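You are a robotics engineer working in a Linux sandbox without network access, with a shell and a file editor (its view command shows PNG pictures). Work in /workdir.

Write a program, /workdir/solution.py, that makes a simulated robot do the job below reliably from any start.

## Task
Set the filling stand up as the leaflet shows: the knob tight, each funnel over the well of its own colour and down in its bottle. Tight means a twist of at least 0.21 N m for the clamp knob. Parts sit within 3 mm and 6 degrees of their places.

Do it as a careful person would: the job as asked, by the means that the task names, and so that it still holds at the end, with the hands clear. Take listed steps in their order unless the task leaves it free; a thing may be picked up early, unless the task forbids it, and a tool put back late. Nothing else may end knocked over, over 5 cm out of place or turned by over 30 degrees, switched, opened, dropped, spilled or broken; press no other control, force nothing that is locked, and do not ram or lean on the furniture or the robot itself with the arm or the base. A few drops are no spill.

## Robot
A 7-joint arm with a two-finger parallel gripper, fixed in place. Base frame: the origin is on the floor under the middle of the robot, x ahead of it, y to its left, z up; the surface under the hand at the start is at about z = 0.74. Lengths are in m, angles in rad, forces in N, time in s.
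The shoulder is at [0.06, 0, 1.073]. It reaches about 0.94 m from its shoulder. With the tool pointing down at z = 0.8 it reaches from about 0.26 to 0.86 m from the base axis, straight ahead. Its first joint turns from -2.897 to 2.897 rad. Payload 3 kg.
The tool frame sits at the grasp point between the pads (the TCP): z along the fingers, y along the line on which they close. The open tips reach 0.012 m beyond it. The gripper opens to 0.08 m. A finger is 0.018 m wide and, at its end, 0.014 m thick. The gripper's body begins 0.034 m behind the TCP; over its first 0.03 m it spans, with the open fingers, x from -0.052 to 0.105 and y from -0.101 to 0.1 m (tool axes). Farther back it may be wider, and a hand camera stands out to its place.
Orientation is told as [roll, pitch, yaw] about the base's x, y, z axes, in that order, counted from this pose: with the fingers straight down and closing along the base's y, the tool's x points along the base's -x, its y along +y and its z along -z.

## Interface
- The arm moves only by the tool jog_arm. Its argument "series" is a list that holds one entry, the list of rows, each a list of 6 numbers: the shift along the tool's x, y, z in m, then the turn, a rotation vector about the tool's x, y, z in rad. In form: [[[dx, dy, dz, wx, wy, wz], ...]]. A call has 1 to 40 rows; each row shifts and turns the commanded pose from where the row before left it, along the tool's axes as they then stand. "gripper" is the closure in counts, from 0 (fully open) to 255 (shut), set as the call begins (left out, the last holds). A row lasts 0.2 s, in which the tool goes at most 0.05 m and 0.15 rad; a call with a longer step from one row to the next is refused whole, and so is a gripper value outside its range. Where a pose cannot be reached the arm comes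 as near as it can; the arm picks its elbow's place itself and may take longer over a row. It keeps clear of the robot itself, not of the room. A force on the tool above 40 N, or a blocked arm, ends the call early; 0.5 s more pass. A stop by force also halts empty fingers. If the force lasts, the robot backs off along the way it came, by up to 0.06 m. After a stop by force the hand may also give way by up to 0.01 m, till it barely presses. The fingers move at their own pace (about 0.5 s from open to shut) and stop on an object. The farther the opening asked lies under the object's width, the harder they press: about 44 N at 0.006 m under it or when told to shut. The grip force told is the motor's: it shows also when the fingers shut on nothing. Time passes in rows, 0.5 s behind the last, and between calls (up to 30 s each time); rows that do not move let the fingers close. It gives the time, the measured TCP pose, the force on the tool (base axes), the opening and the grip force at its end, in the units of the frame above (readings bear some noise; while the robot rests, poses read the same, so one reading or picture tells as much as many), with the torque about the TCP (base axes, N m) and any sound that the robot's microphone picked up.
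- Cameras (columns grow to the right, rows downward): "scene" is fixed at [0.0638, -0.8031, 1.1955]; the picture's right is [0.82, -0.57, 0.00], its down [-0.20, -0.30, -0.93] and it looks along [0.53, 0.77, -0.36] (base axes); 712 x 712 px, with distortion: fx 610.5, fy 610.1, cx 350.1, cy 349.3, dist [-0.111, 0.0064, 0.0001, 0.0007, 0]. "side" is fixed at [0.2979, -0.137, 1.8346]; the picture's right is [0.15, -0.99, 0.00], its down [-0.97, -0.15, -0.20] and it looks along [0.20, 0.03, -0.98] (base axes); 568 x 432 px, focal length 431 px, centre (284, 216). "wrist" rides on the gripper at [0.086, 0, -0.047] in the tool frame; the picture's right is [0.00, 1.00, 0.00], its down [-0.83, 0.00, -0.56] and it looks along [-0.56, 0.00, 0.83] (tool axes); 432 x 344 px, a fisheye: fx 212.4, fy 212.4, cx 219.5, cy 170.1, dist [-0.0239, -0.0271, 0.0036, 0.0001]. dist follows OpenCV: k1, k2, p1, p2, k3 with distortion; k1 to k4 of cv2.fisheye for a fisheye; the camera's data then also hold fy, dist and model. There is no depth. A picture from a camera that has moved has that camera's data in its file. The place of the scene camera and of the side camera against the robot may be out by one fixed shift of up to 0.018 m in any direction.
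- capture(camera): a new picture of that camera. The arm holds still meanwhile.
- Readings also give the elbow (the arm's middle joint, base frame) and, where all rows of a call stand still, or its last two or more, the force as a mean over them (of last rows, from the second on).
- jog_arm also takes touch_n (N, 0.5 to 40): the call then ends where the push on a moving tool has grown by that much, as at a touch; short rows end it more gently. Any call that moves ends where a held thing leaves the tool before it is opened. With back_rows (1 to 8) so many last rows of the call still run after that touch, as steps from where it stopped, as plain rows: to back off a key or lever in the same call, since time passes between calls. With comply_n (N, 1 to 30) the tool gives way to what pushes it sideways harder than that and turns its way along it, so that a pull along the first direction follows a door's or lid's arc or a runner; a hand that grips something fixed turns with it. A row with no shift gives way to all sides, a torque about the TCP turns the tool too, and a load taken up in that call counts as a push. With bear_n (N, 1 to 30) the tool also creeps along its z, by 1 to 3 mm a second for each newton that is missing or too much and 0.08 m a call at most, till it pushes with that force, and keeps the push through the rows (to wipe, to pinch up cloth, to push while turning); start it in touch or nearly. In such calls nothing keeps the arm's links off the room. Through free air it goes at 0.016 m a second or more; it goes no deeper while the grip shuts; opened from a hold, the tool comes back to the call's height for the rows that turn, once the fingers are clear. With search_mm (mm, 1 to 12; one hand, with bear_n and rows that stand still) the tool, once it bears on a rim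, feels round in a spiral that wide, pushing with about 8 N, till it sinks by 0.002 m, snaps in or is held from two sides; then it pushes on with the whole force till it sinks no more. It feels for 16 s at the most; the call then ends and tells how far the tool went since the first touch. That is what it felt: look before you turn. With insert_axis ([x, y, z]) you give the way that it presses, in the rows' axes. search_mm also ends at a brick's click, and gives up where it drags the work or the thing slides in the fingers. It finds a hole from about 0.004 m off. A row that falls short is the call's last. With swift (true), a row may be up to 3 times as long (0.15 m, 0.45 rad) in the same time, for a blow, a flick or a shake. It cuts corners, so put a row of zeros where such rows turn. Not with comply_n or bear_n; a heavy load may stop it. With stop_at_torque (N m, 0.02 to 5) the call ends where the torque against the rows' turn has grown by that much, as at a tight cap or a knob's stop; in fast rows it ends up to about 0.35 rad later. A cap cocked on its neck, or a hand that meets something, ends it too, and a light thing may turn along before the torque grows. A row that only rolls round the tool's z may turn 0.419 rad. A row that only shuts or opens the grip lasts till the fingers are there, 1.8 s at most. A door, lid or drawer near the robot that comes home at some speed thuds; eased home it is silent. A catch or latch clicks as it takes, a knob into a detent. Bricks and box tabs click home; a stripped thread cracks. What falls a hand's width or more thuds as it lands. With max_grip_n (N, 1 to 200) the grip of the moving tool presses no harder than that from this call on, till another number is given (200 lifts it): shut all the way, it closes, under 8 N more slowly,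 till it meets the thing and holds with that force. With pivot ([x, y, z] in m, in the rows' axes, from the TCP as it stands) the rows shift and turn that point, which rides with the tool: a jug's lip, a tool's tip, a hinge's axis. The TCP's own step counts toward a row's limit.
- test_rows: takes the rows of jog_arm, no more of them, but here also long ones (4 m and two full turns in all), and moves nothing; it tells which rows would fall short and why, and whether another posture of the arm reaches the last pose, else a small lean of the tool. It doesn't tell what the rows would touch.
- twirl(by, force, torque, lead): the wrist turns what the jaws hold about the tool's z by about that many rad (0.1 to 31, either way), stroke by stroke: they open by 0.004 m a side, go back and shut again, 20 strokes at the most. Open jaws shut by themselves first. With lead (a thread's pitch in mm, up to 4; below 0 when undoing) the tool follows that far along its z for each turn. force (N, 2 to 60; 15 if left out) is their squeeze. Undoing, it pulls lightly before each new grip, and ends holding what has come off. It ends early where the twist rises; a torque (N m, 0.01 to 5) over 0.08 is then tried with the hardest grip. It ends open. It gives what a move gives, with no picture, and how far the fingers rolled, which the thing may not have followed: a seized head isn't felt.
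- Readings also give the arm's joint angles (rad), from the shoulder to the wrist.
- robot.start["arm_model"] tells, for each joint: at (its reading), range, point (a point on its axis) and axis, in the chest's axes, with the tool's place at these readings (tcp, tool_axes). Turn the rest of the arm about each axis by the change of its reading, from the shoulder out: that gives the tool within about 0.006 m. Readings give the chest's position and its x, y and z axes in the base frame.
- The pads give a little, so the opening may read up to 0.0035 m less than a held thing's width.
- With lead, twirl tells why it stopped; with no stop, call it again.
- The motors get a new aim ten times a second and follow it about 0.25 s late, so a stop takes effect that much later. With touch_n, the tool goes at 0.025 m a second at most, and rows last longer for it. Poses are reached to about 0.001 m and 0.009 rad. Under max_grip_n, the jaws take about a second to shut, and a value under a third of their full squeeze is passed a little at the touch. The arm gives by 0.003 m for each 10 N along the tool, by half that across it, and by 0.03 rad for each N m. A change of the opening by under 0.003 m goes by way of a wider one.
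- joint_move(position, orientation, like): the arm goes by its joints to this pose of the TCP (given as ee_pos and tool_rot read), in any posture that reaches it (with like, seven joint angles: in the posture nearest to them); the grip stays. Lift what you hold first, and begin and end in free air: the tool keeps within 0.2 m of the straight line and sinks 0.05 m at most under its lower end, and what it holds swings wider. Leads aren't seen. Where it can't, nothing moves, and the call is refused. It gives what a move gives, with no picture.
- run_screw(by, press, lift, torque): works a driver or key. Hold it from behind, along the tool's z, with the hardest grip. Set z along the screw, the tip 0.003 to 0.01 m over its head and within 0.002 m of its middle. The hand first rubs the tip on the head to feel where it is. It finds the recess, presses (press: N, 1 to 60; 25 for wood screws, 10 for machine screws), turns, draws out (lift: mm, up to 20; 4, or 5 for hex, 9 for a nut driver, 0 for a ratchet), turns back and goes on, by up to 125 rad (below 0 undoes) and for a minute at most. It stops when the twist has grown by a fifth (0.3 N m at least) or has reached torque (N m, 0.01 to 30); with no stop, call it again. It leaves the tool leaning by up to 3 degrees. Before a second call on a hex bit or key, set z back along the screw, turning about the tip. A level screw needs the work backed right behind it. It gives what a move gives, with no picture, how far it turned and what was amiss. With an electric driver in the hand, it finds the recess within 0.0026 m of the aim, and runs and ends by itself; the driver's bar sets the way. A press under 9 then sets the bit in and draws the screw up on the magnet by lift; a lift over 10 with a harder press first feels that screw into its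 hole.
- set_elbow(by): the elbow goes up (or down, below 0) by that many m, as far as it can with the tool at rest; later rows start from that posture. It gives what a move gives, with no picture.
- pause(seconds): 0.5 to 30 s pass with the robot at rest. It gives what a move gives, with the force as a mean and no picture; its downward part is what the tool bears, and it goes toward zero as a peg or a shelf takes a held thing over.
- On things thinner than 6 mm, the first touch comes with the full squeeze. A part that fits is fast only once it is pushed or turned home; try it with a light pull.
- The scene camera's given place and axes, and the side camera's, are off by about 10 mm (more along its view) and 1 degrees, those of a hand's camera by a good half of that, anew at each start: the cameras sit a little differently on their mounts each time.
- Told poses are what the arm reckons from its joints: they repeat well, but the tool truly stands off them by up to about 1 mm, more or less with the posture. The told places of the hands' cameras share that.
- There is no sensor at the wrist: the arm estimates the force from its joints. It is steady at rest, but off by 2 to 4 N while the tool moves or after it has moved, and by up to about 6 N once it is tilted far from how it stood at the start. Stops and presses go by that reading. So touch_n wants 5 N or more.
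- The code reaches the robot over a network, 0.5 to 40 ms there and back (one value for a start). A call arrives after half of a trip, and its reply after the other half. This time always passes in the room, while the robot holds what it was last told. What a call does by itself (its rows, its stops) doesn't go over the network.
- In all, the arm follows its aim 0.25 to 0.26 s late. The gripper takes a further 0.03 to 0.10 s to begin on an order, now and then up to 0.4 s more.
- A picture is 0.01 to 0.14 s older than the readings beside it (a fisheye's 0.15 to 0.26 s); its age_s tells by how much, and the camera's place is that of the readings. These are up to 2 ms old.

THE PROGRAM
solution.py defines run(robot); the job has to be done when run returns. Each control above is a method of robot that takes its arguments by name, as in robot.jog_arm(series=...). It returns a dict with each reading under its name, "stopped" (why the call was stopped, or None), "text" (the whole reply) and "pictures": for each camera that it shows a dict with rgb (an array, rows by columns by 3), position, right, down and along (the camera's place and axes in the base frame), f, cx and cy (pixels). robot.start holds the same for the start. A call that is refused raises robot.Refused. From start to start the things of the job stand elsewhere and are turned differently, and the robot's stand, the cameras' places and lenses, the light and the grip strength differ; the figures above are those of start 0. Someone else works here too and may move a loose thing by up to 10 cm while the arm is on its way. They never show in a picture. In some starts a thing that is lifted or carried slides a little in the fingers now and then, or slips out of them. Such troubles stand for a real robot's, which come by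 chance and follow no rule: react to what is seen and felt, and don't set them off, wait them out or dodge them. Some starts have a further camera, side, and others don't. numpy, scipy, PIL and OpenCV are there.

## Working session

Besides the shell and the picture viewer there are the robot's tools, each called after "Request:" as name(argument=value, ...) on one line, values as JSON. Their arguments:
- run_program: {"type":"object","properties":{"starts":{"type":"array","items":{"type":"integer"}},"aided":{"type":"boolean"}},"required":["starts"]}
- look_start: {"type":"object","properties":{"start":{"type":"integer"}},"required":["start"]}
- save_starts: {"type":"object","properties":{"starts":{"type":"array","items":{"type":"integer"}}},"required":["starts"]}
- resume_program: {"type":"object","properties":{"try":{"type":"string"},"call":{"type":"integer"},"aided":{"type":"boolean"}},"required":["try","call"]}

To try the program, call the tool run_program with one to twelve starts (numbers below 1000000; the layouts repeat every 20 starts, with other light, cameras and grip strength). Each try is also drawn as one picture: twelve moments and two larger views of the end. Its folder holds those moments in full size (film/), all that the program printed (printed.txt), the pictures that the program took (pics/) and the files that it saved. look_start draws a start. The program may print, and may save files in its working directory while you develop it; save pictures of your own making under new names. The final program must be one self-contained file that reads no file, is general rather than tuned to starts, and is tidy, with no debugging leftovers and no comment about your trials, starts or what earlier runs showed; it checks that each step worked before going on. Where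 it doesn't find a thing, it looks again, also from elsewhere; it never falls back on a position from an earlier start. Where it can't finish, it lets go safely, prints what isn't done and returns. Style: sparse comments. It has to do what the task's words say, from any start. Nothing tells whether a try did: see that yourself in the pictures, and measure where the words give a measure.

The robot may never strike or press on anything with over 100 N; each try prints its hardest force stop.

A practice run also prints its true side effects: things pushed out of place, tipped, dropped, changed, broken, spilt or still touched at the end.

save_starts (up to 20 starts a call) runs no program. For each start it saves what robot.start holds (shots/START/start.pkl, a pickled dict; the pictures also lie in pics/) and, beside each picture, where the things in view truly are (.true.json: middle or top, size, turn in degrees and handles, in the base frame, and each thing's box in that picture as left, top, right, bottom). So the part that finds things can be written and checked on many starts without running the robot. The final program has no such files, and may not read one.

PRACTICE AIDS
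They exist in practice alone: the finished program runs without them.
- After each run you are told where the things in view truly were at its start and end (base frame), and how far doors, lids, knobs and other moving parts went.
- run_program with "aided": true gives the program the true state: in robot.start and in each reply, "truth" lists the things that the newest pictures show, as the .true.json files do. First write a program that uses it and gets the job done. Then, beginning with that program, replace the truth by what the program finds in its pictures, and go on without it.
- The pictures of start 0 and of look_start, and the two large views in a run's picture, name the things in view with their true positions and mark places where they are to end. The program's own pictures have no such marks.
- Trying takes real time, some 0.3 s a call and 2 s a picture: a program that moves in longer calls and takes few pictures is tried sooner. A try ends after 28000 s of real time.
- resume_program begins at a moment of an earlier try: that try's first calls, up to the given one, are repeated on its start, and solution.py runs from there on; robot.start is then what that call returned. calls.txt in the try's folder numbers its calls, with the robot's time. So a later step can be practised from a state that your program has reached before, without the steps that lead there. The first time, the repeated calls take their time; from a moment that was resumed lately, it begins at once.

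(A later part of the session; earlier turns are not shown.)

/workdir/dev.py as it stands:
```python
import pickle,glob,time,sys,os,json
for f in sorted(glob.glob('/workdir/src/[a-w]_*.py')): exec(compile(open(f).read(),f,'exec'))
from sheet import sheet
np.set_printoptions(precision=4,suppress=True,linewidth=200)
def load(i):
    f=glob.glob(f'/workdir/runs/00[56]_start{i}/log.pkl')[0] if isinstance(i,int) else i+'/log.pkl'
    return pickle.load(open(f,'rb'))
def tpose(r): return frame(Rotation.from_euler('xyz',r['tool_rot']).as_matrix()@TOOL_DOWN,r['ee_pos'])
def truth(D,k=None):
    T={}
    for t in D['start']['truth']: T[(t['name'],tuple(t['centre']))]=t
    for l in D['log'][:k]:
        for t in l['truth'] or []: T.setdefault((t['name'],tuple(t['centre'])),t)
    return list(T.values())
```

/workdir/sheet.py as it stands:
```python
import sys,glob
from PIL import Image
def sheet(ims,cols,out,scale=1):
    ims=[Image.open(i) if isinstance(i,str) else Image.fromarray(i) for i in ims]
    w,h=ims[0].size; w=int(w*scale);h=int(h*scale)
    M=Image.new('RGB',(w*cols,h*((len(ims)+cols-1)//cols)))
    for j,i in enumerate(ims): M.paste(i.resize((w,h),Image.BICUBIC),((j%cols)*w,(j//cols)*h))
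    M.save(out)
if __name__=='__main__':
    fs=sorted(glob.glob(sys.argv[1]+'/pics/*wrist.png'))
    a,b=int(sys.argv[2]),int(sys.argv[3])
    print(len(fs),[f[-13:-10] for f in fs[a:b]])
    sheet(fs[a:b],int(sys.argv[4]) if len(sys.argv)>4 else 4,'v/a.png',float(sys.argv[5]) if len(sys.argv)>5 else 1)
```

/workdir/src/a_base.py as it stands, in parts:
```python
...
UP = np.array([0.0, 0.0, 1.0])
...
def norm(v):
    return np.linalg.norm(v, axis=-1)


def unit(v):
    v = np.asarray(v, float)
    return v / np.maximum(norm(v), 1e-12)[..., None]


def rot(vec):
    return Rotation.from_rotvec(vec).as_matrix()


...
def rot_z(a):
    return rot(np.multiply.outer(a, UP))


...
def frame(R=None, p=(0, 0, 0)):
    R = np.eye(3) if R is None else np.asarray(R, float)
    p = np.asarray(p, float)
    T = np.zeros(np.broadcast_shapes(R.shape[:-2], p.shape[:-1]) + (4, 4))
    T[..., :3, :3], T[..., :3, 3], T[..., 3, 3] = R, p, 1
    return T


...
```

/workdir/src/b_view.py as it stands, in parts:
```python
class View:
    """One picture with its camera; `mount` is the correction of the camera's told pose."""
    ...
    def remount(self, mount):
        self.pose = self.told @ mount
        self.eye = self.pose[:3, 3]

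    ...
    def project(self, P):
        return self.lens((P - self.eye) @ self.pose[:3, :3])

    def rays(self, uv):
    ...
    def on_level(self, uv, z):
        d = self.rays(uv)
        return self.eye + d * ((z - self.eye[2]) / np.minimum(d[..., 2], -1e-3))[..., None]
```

Request:
run_program(starts=[0], aided=true)

```text
start 0: the program ran to its end; ended at 286 s after 235 calls; force stops 3, the hardest at 40 N; side effects: none; picture: runs/007_start0/film.png
truly, at the start (base frame, m): filling stand middle [0.453, -0.059, 0.845], turned -82.0 degrees; funnel bridge middle [0.56, 0.225, 0.765], turned -58.0 degrees; open bottle middle [0.691, 0.324, 0.825], turned 180.0 degrees; filling funnel middle [0.487, -0.265, 0.78], turned -7.0 degrees; strainer cup middle [0.686, -0.211, 0.764], turned -169.0 degrees; open bottle middle [0.599, -0.011, 0.817], turned -26.0 degrees; filling funnel middle [0.425, -0.385, 0.78], turned -104.0 degrees; strainer cup middle [0.675, -0.351, 0.764], turned 74.0 degrees; clamp knob middle [0.833, -0.347, 0.749], turned 130.0 degrees; parts board middle [0.624, 0.265, 0.751], turned -58.0 degrees
truly, at the end (base frame, m): filling stand middle [0.453, -0.059, 0.845], turned -82.0 degrees; funnel bridge middle [0.559, 0.225, 0.765], turned -58.0 degrees; open bottle middle [0.691, 0.324, 0.825], turned 180.0 degrees; filling funnel middle [0.486, -0.265, 0.78], turned -9.0 degrees; strainer cup middle [0.684, -0.205, 0.764], turned -163.0 degrees; open bottle middle [0.599, -0.01, 0.817], turned -27.0 degrees; filling funnel middle [0.425, -0.385, 0.78], turned -104.0 degrees; strainer cup middle [0.675, -0.351, 0.764], turned 74.0 degrees; clamp knob middle [0.92, -0.329, 0.749], turned 131.0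 degrees
752, 0.1, 1.2982]
chest position: [0.0003, 0.0001, 1.073]
chest axes: [[1.0, 0.0, 0.0], [0.0, 1.0, 0.0], [0.0, 0.0, 1.0]]
stops so far: 1, the hardest at 40 N
[0.5, 1.4, -0.6] [0.6, -1.2, -1.8] 0.0519
jog 1 [0.0045 0.006 ] stopped in row 1: the force on the tool changed by as much as was asked; the commanded pose now lies on the row's line, as far along as the tool got [0.9, -0.2, -0.7]
t: 241.8
ee_pos: [0.5596, 0.2253, 0.7675]
tool_rot: [-0.003, 0.004, -1.009]
wrist_force: [0.9, -0.2, -0.7]
torque: [0.11, -0.01, 0.02]
gripper_width: 0.0517
finger_force: 27.7
joint angles: [0.29, 0.562, 0.117, 2.189, -0.152, 0.403, 1.538]
elbow: [0.285, 0.0771, 1.2971]
joints allow a turn about the tool's z of: [1.396, -5.76]
chest position: [0.0003, 0.0001, 1.073]
chest axes: [[1.0, 0.0, 0.0], [0.0, 1.0, 0.0], [0.0, 0.0, 1.0]]
stops so far: 1, the hardest at 40 N
stopped in row 1: the force on the tool changed by as much as was asked; the commanded pose now lies on the row's line, as far along as the tool got
jog 3 [0.0025 0.0122] stopped in row 3: the force on the tool passed its limit at 40 N (the readings are from after the stop); the commanded pose is now the measured one [0.8, -0.5, 1.5]
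knob t: 256.3
ee_pos: [0.8335, -0.3475, 0.7555]
tool_rot: [-0.002, -0.349, -0.3]
wrist_force: [1.0, 0.5, 0.7]
mean force: [0.14, 0.04, 2.26]
torque: [0.07, 0.33, 0.16]
gripper_width: 0.0262
finger_force: 0.1
joint angles: [-0.417, 1.372, -0.019, 0.761, 0.094, 0.665, -0.183]
elbow: [0.357, -0.1342, 1.055]
chest position: [0.0002, 0.0002, 1.073]
chest axes: [[1.0, 0.0, 0.0001], [0.0, 1.0, -0.0001], [-0.0001, 0.0001, 1.0]]
stops so far: 2, the hardest at 40 N
[0.9, -0.6, 0.7] [2.2, 0.4, -1.0] 0.0
jog 1 [0.0064 0.0055] stopped in row 1: the force on the tool passed its limit at 40 N (the readings are from after the stop); the commanded pose is now the measured one [0.5, 1.2, -1.4]
t: 281.1
ee_pos: [0.8322, -0.3465, 0.7553]
tool_rot: [0.004, -0.353, -0.304]
wrist_force: [0.5, 1.2, -1.4]
torque: [0.03, 0.23, -0.02]
gripper_width: 0.0
finger_force: 0.1
joint angles: [-0.428, 1.353, 0.002, 0.796, 0.073, 0.644, -0.175]
elbow: [0.3571, -0.135, 1.0609]
joints allow a turn about the tool's z of: [2.443, -3.665]
chest position: [0.0003, 0.0001, 1.073]
chest axes: [[1.0, 0.0, 0.0], [0.0, 1.0, 0.0], [0.0, 0.0, 1.0]]
stops so far: 3, the hardest at 40 N
stopped in row 1: the force on the tool passed its limit at 40 N (the readings are from after the stop); the commanded pose is now the measured one
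```

```bash
cd /workdir; grep -v "^chest\|^elbow\|^joint\|^tool_rot\|^torque" runs/007_start0/printed.txt | cut -c1-200 | head -75; python3 -c "
from dev import *
D=load('runs/007_start0')
print([(i,l['cam'][0],l['tag']) for i,l in enumerate(D['log'])])
L=[l['pic']['rgb'][60:520,120:580] for l in D['log'] if l['cam']=='scene']
sheet(L,6,'v/a.png',0.65)
"
```

```text
128 0.04 0.1
255 0.0 34.2
0 0.0799 0.0
bottle t: 104.9
ee_pos: [0.599, -0.0109, 0.8834]
wrist_force: [0.2, 0.4, -0.1]
mean force: [0.4, 0.41, 0.02]
gripper_width: 0.026
finger_force: 3.4
[0.6, 1.1, 0.4] [0.7, 0.0, -0.2] 0.0242
jog 1 [0.0048 0.0041] stopped in row 1: the force on the tool changed by as much as was asked; the commanded pose now lies on the row's line, as far along as the tool got [0.8, 0.5, 1.4]
t: 127.5
ee_pos: [0.5993, -0.0103, 0.8837]
wrist_force: [0.8, 0.5, 1.4]
gripper_width: 0.0242
finger_force: 24.4
stopped in row 1: the force on the tool changed by as much as was asked; the commanded pose now lies on the row's line, as far along as the tool got
funnel t: 139.8
ee_pos: [0.4868, -0.2652, 0.81]
wrist_force: [-0.1, -0.1, 0.2]
mean force: [0.02, -0.27, 0.04]
gripper_width: 0.0554
finger_force: 21.5
[-0.4, 0.7, 0.1] [0.4, -0.8, -0.8] 0.0554
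jog 1 [0.0049 0.003 ] stopped in row 1: the force on the tool changed by as much as was asked; the commanded pose now lies on the row's line, as far along as the tool got [0.1, 0.1, -0.3]
t: 164.1
ee_pos: [0.4868, -0.2651, 0.8099]
wrist_force: [0.1, 0.1, -0.3]
gripper_width: 0.0554
finger_force: 26.1
stopped in row 1: the force on the tool changed by as much as was asked; the commanded pose now lies on the row's line, as far along as the tool got
jog 3 [0.0036 0.0028] stopped in row 3: the force on the tool passed its limit at 40 N (the readings are from after the stop); the commanded pose is now the measured one [-0.1, -0.7, 0.7]
cup t: 175.7
ee_pos: [0.6859, -0.2118, 0.7794]
wrist_force: [0.8, 0.0, 1.0]
mean force: [0.77, -0.08, 0.72]
gripper_width: 0.0541
finger_force: 25.6
stops so far: 1, the hardest at 40 N
[0.1, -0.6, 0.0] [0.3, -0.7, -1.0] 0.0541
jog 1 [0.0053 0.0036] stopped in row 1: the force on the tool changed by as much as was asked; the commanded pose now lies on the row's line, as far along as the tool got [1.4, 0.6, -0.3]
t: 200.3
ee_pos: [0.6865, -0.2106, 0.7793]
wrist_force: [1.4, 0.6, -0.3]
gripper_width: 0.0541
finger_force: 25.7
stops so far: 1, the hardest at 40 N
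stopped in row 1: the force on the tool changed by as much as was asked; the commanded pose now lies on the row's line, as far along as the tool got
bridge t: 215.2
ee_pos: [0.5598, 0.2251, 0.7678]
wrist_force: [0.5, 1.3, -0.8]
mean force: [0.51, 1.23, -0.84]
gripper_width: 0.0519
finger_force: 23.0
stops so far: 1, the hardest at 40 N
[0.5, 1.4, -0.6] [0.6, -1.2, -1.8] 0.0519
jog 1 [0.0045 0.006 ] stopped in row 1: the force on the tool changed by as much as was asked; the commanded pose now lies on the row's line, as far along as the tool got [0.9, -0.2, -0.7]
t: 241.8
ee_pos: [0.5596, 0.2253, 0.7675]
wrist_force: [0.9, -0.2, -0.7]
gripper_width: 0.0517
finger_force: 27.7
stops so far: 1, the hardest at 40 N
stopped in row 1: the force on the tool changed by as much as was asked; the commanded pose now lies on the row's line, as far along as the tool got
jog 3 [0.0025 0.0122] stopped in row 3: the force on the tool passed its limit at 40 N (the readings are from after the stop); the commanded pose is now the measured one [0.8, -0.5, 1.5]
knob t: 256.3
ee_pos: [0.8335, -0.3475, 0.7555]
wrist_force: [1.0, 0.5, 0.7]
mean force: [0.14, 0.04, 2.26]
gripper_width: 0.0262
finger_force: 0.1
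stops so far: 2, the hardest at 40 N
[0.9, -0.6, 0.7] [2.2, 0.4, -1.0] 0.0
jog 1 [0.0064 0.0055] stopped in row 1: the force on the tool passed its limit at 40 N (the readings are from after the stop); the commanded pose is now the measured one [0.5, 1.2, -1.4]
t: 281.1
[(0, 'w', 'S'), (1, 'w', 'S'), (2, 'w', 'S'), (3, 'w', 'S'), (4, 'w', 'S'), (5, 'w', 'S'), (6, 'w', 'S'), (7, 'w', 'S'), (8, 'w', 'S'), (9, 'w', 'bridge'), (10, 'w', 'bridge'), (11, 'w', 'bridge'), (12, 'w', 'bridge'), (13, 's', 'hand'), (14, 's', 'hand'), (15, 's', 'hand'), (16, 'w', 'hand'), (17, 'w', 'fingers'), (18, 's', 'fingers'), (19, 'w', 'fingers'), (20, 's', 'fingers'), (21, 'w', 'fingers'), (22, 's', 'fingers'), (23, 'w', 'bottle_pre'), (24, 'w', 'bottle_grip'), (25, 'w', 'bottle_lift'), (26, 's', 'bottle'), (27, 's', 'bottle'), (28, 's', 'bottle'), (29, 'w', 'bottle_held'), (30, 'w', 'funnel_pre'), (31, 'w', 'funnel_grip'), (32, 'w', 'funnel_lift'), (33, 's', 'funnel'), (34, 's', 'funnel'), (35, 's', 'funnel'), (36, 'w', 'funnel_held'), (37, 'w', 'cup_pre'), (38, 'w', 'cup_grip'), (39, 'w', 'cup_lift'), (40, 's', 'cup'), (41, 's', 'cup'), (42, 's', 'cup'), (43, 'w', 'cup_held'), (44, 'w', 'bridge_pre'), (45, 'w', 'bridge_grip'), (46, 'w', 'bridge_lift'), (47, 's', 'bridge'), (48, 's', 'bridge'), (49, 's', 'bridge'), (50, 'w', 'bridge_held'), (51, 'w', 'knob_pre'), (52, 'w', 'knob_grip'), (53, 'w', 'knob_lift'), (54, 's', 'knob'), (55, 's', 'knob'), (56, 's', 'knob'), (57, 'w', 'knob_held')]
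```

View /workdir/v/a.png

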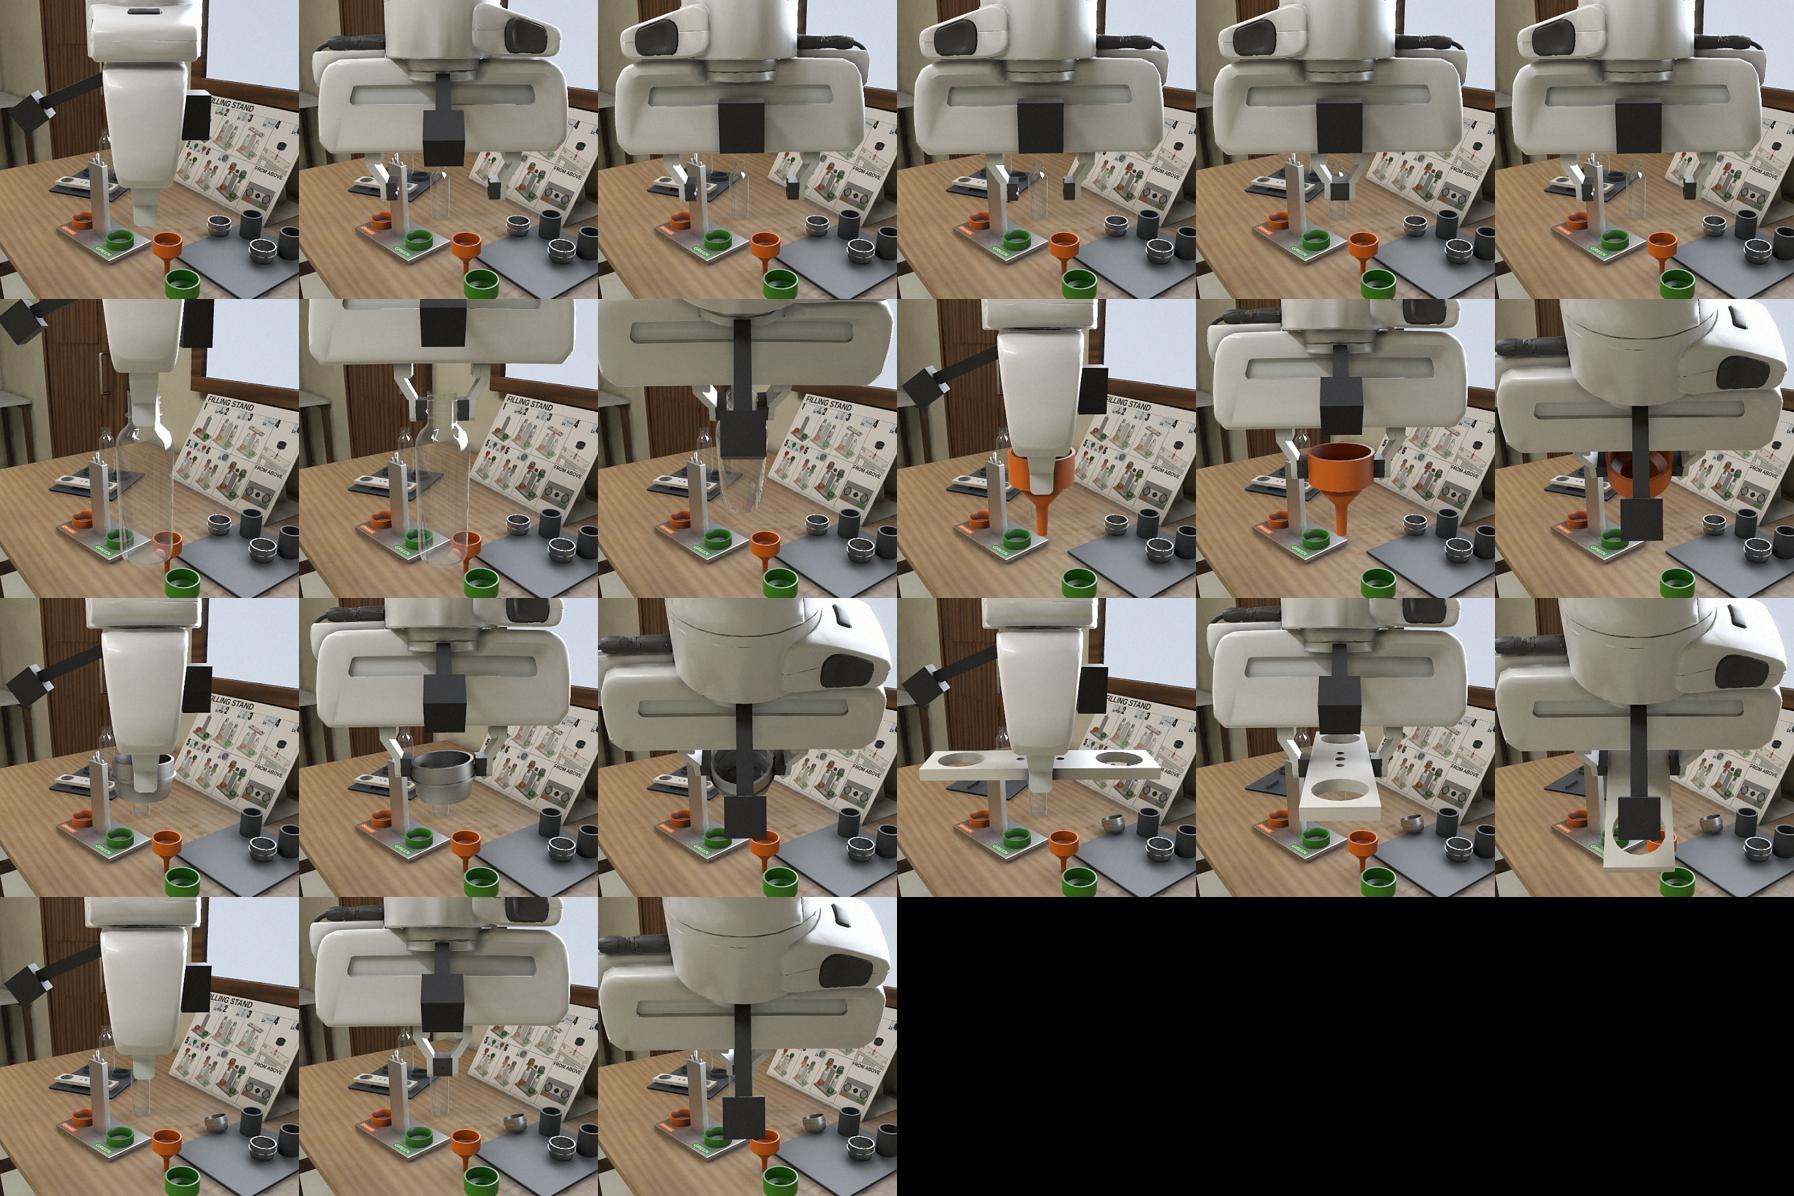

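```bash
cd /workdir; cat > t2.py <<'EOF'
from dev import *
from scipy.optimize import least_squares
def feats(v):
    g=cv2.cvtColor(v.rgb,cv2.COLOR_RGB2GRAY); g=cv2.resize(g,None,fx=2,fy=2,interpolation=cv2.INTER_CUBIC)
    m=np.zeros_like(g); m[:440]=255; m[440:560,340:560]=255
    yy,xx=np.mgrid[:g.shape[0],:g.shape[1]]; m[np.hypot(xx-439,yy-340)>420]=0
    k,d=cv2.SIFT_create(2000,contrastThreshold=0.012,enable_precise_upscale=True).detectAndCompute(g,m)
    return (np.array([p.pt for p in k])+0.5)/2-0.5,d
def cal(V,off=0,intr=False):
    F=[feats(v) for v in V]; M=[]
    for i in range(len(V)):
        for j in range(i):
            if norm(V[i].eye-V[j].eye)<0.05: continue
            ms=cv2.BFMatcher().knnMatch(F[i][1],F[j][1],k=2)
            ms=[(a.queryIdx,a.trainIdx) for a,b in ms if a.distance<0.75*b.distance]
            if len(ms)<5: continue
            a,b=np.array(ms).T
            a,b=F[i][0][a],F[j][0][b]
            ok=norm(V[i].on_level(a,0.75)-V[j].on_level(b,0.75))<0.25
            da,db=V[i].rays(a),V[j].rays(b); t=unit(V[j].eye-V[i].eye)
            na,nb=np.cross(t,da),np.cross(t,db)
            ok&=np.abs(212*np.sum(na*db,-1)/np.sqrt(norm(na)**2+norm(nb)**2))<7
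            if ok.sum()>4: M.append((i,j,a[ok],b[ok]))
    f0=V[0].f.copy(); c0=V[0].c.copy()
    def res(x):
        m=frame(rot(x[:3]),x[3:6]); out=[]
        for v in V:
            v.remount(m)
            if intr: v.f=f0*(1+x[6]); v.c=c0+212*x[7:9]
        for i,j,a,b in M:
            da,db=V[i].rays(a+off),V[j].rays(b+off); t=unit(V[j].eye-V[i].eye)
            na,nb=np.cross(t,da),np.cross(t,db)
            out.append(212*np.sum(na*db,-1)/np.sqrt(norm(na)**2+norm(nb)**2))
        return np.concatenate(out)
    x=np.zeros(9 if intr else 6)
    for s in (2,0.5): x=least_squares(res,x,loss='cauchy',f_scale=s,x_scale=0.01).x
    r=res(x); return x,len(r),np.median(np.abs(r)),np.mean(np.abs(r)<1)
if __name__=='__main__':
    D=load('runs/007_start0'); L=[l for l in D['log'] if l['cam']=='wrist' and l['tag'] in('S','bridge','bottle_pre','funnel_pre')]+[l for l in load(0)['log'] if l['cam']=='wrist']
    print(cal([View(l['pic']) for l in L]))
    print(cal([View(l['pic']) for l in L],intr=True))
    L=D['log']
    sheet([L[i]['pic']['rgb'] for i in (0,1,6,10,17,19,24,31,38,45,51,52)],4,'v/a.png',1.1)
EOF
time python3 t2.py
```

```text
(array([-0.0031,  0.0025, -0.0083, -0.0054, -0.0043, -0.0133]), 9400, np.float64(0.24458352393226757), np.float64(0.799468085106383))
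(array([-0.0035,  0.0057, -0.0083, -0.0055, -0.0042, -0.0135,  0.0004,  0.0027,  0.0007]), 9400, np.float64(0.24418057240828528), np.float64(0.7997872340425531))
real	0m38.189s
user	0m40.816s
sys	0m1.965s
```

View /workdir/v/a.png

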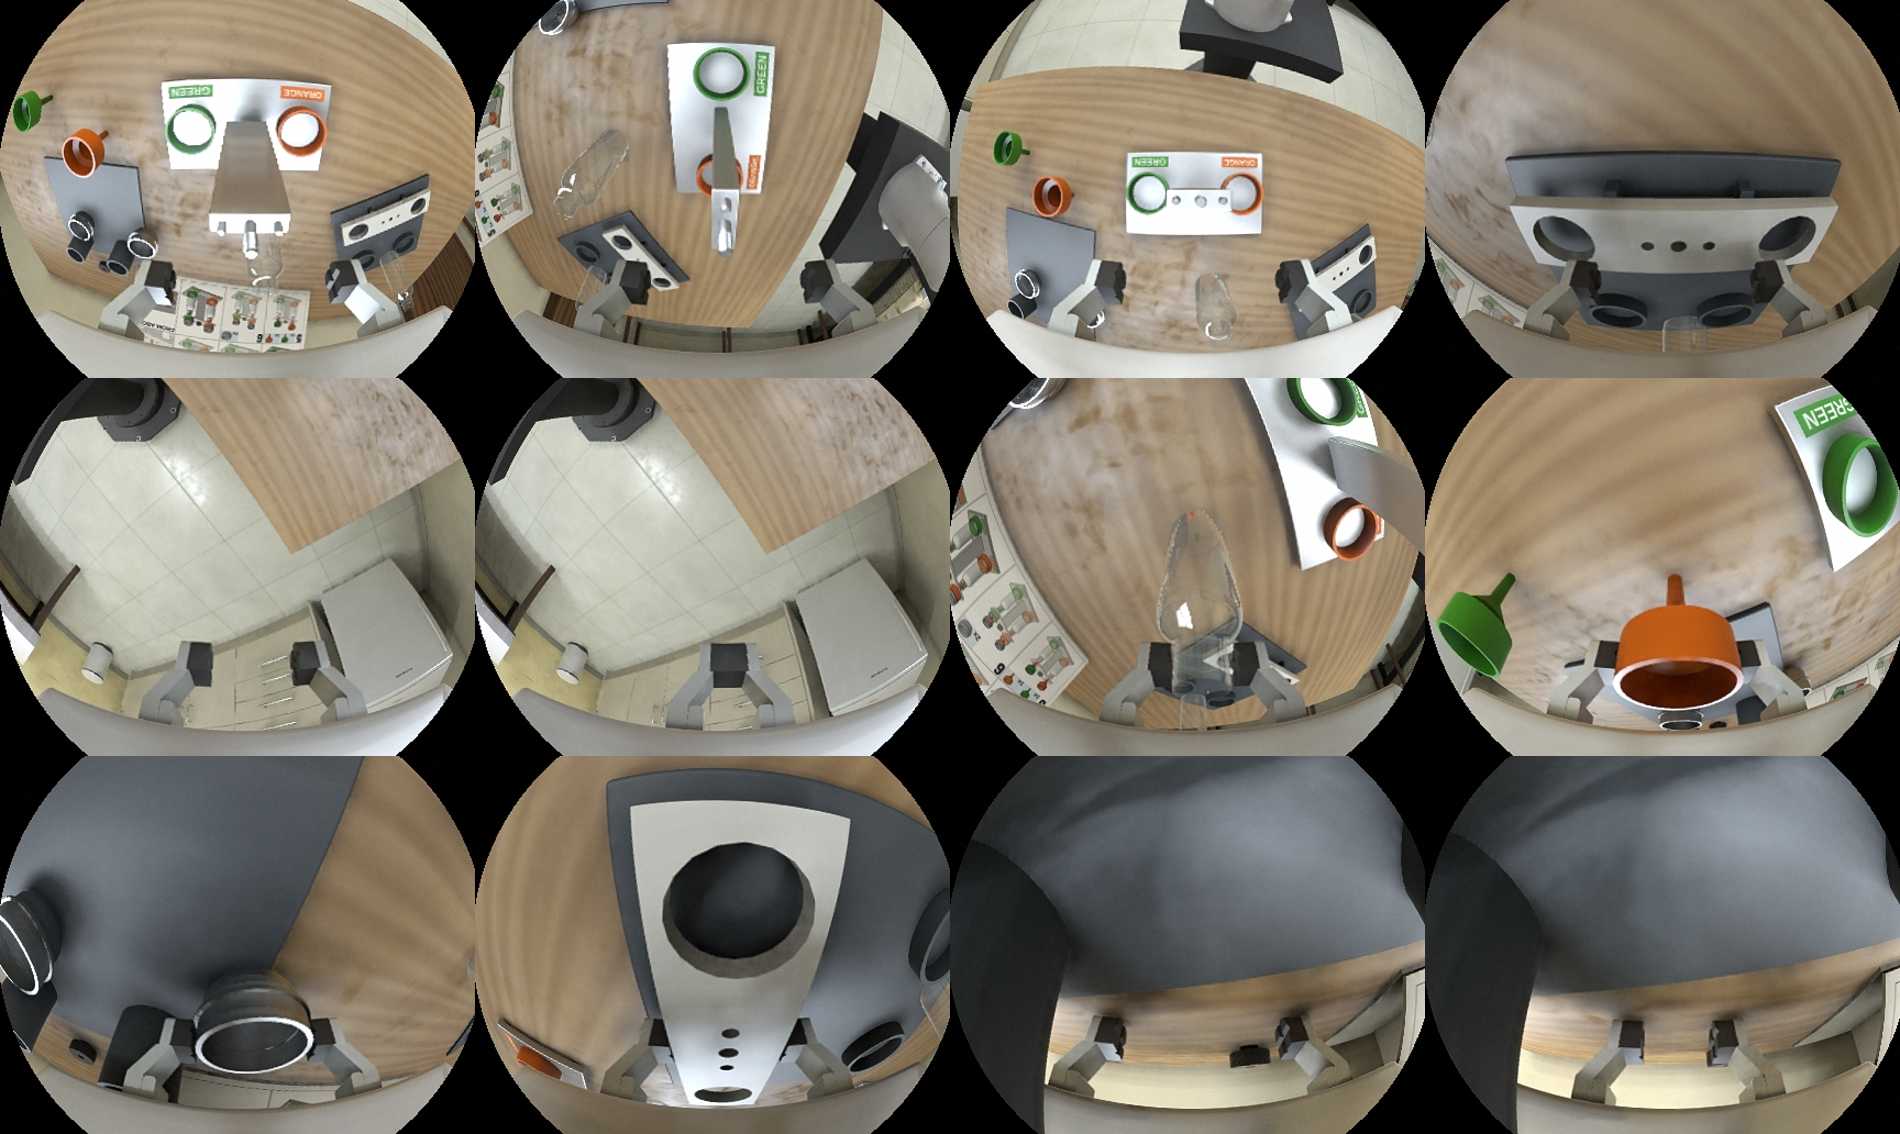

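```bash
cd /workdir; cat >> dev.py <<'EOF'
M0=frame(rot([-0.0031,0.0025,-0.0083]),[-0.0054,-0.0043,-0.0133])
def rect(v,o,ex,ey,xr,yr,res=0.00025,grid=0.01):
    xs=np.arange(xr[0],xr[1],res); ys=np.arange(yr[1],yr[0],-res)
    P=np.array(o)+xs[None,:,None]*np.array(ex)+ys[:,None,None]*np.array(ey)
    uv=v.project(P).astype(np.float32)
    im=cv2.remap(v.rgb,uv[...,0],uv[...,1],cv2.INTER_CUBIC)
    if grid:
        for gx in np.arange(np.ceil(xr[0]/grid-1e-6),xr[1]/grid):
            for gy in np.arange(np.ceil(yr[0]/grid-1e-6),yr[1]/grid):
                c=(int(round((gx*grid-xr[0])/res)),int(round((yr[1]-gy*grid)/res)))
                cv2.drawMarker(im,c,(255,0,255) if gx==0 or gy==0 else (0,255,255),cv2.MARKER_CROSS,5,1)
    return im
def save(im,f='v/a.png'): cv2.imwrite(f,im[...,::-1])
EOF
cat > t3.py <<'EOF'
from dev import *
L=load('runs/007_start0')['log']
ims=[]
for i in (26,27,33,34,40,41):
    v=View(L[i]['pic']); T=tpose(L[i]['r']); o=T[:3,3]
    d=unit((o-v.eye)*[1,1,0]); ex=np.cross(d,UP)
    if i<30: ims.append(rect(v,o,ex,UP,(-0.05,0.03),(-0.16,0.03),0.0002))
    else: ims.append(rect(v,o,ex,UP,(-0.05,0.03),(-0.075,0.02),0.0002))
h=min(i.shape[0] for i in ims[2:])
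im=np.hstack([ims[0][:2*h],ims[1][:2*h],np.vstack([ims[2][:h],ims[4][:h]]),np.vstack([ims[3][:h],ims[5][:h]])])
save(im)
ims=[]
for i in (13,14,15):
    v=View(L[i]['pic']); T=tpose(L[i]['r']); o=T[:3,3]
    ex=T[:3,0] if i==13 else T[:3,1]
    print(ex,np.cross(unit((o-v.eye)*[1,1,0]),UP))
    ims.append(rect(v,o,ex,UP,(-0.12,0.12),(-0.02,0.2),0.0004))
save(np.hstack(ims),'v/b.png')
EOF
python3 t3.py
```

```text
[-0.8253  0.5646  0.004 ] [ 0.8256 -0.5643  0.    ]
[-0.8243  0.5661  0.    ] [ 0.8262 -0.5634  0.    ]
[ 0.828  -0.5607  0.004 ] [ 0.8267 -0.5627  0.    ]
```

View /workdir/v/a.png

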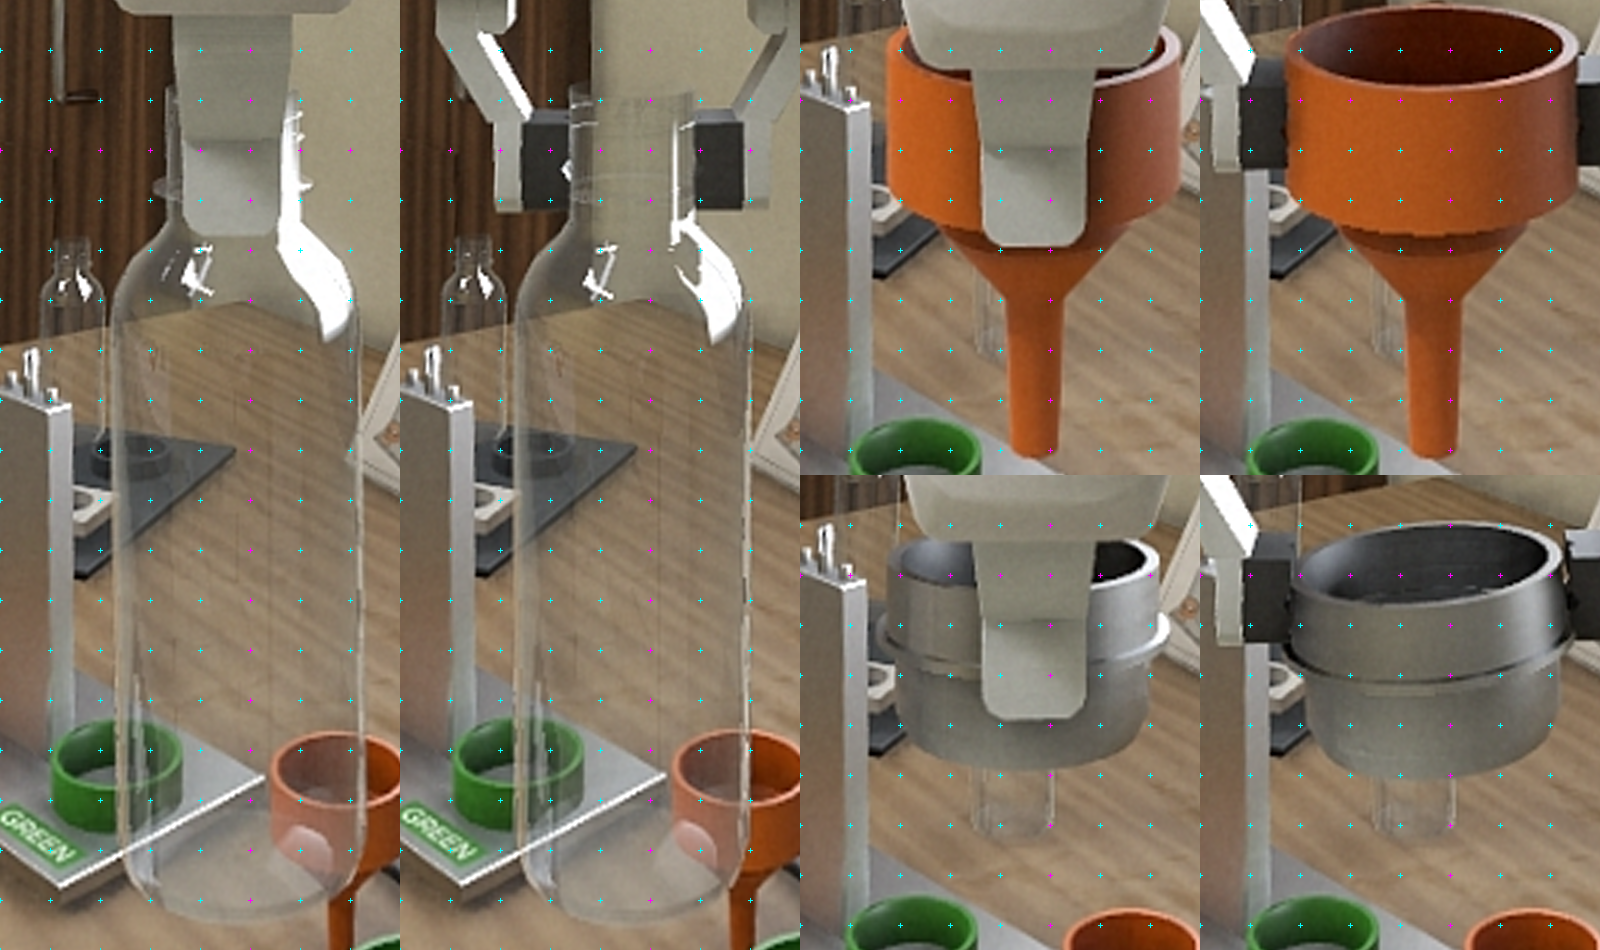

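View /workdir/v/b.png

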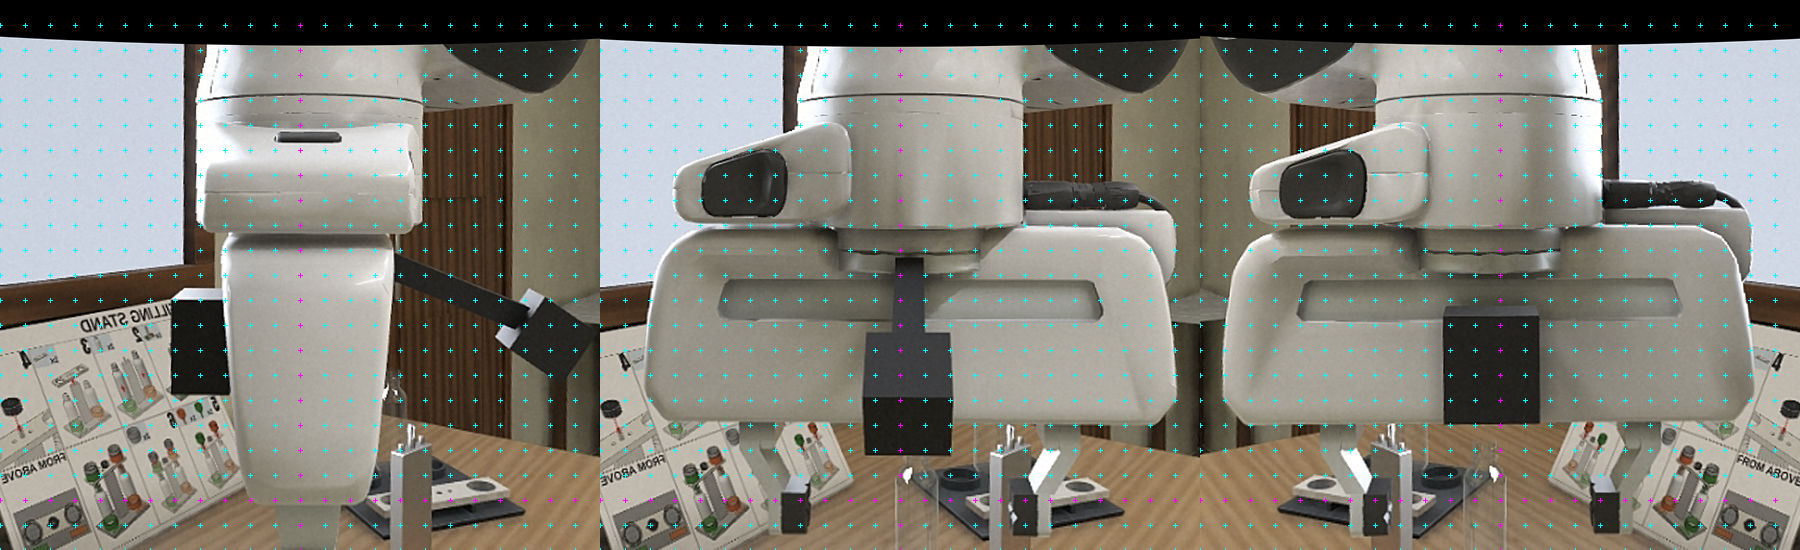

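```bash
cd /workdir; cat > t3.py <<'EOF'
from dev import *
L=load('runs/007_start0')['log']
V=[View(l['pic'],M0) for l in L]
S=frame(rot_z(np.radians(-82)),[0.453,-0.059,0.74]); ex,ey=S[:3,0],S[:3,1]; o=S[:3,3]
a=[rect(V[i],o+[0,0,z],ex,ey,(-0.12,0.12),(-0.07,0.07),0.0004) for i,z in ((6,0.01),(6,0.03),(0,0.03))]
b=[rect(V[i],o+[0,0,z],ex,ey,(-0.045,0.045),(-0.02,0.0325),0.00015,0.005) for i,z in ((6,0.19),(0,0.19))]+[rect(V[5],o+0.008*ey,ex,UP,(-0.045,0.045),(0.17,0.2225),0.00015,0.005)]
B=frame(rot_z(np.radians(-58)),[0.56,0.225,0.74]); ex,ey=B[:3,0],B[:3,1]; o=B[:3,3]
c=[rect(V[i],o+[0,0,z],ex,ey,(-0.12,0.12),(y,y+0.14),0.0004) for i,z,y in ((9,0.03,-0.06),(9,0.022,0.07),(11,0.008,-0.07))]
h=min(x.shape[0] for x in a+b+c); w=min(x.shape[1] for x in a+b+c)
save(np.vstack([np.hstack([x[:h,:w] for x in r]) for r in (a,b,c)]))
EOF
python3 t3.py
```

```text
(no output)
```

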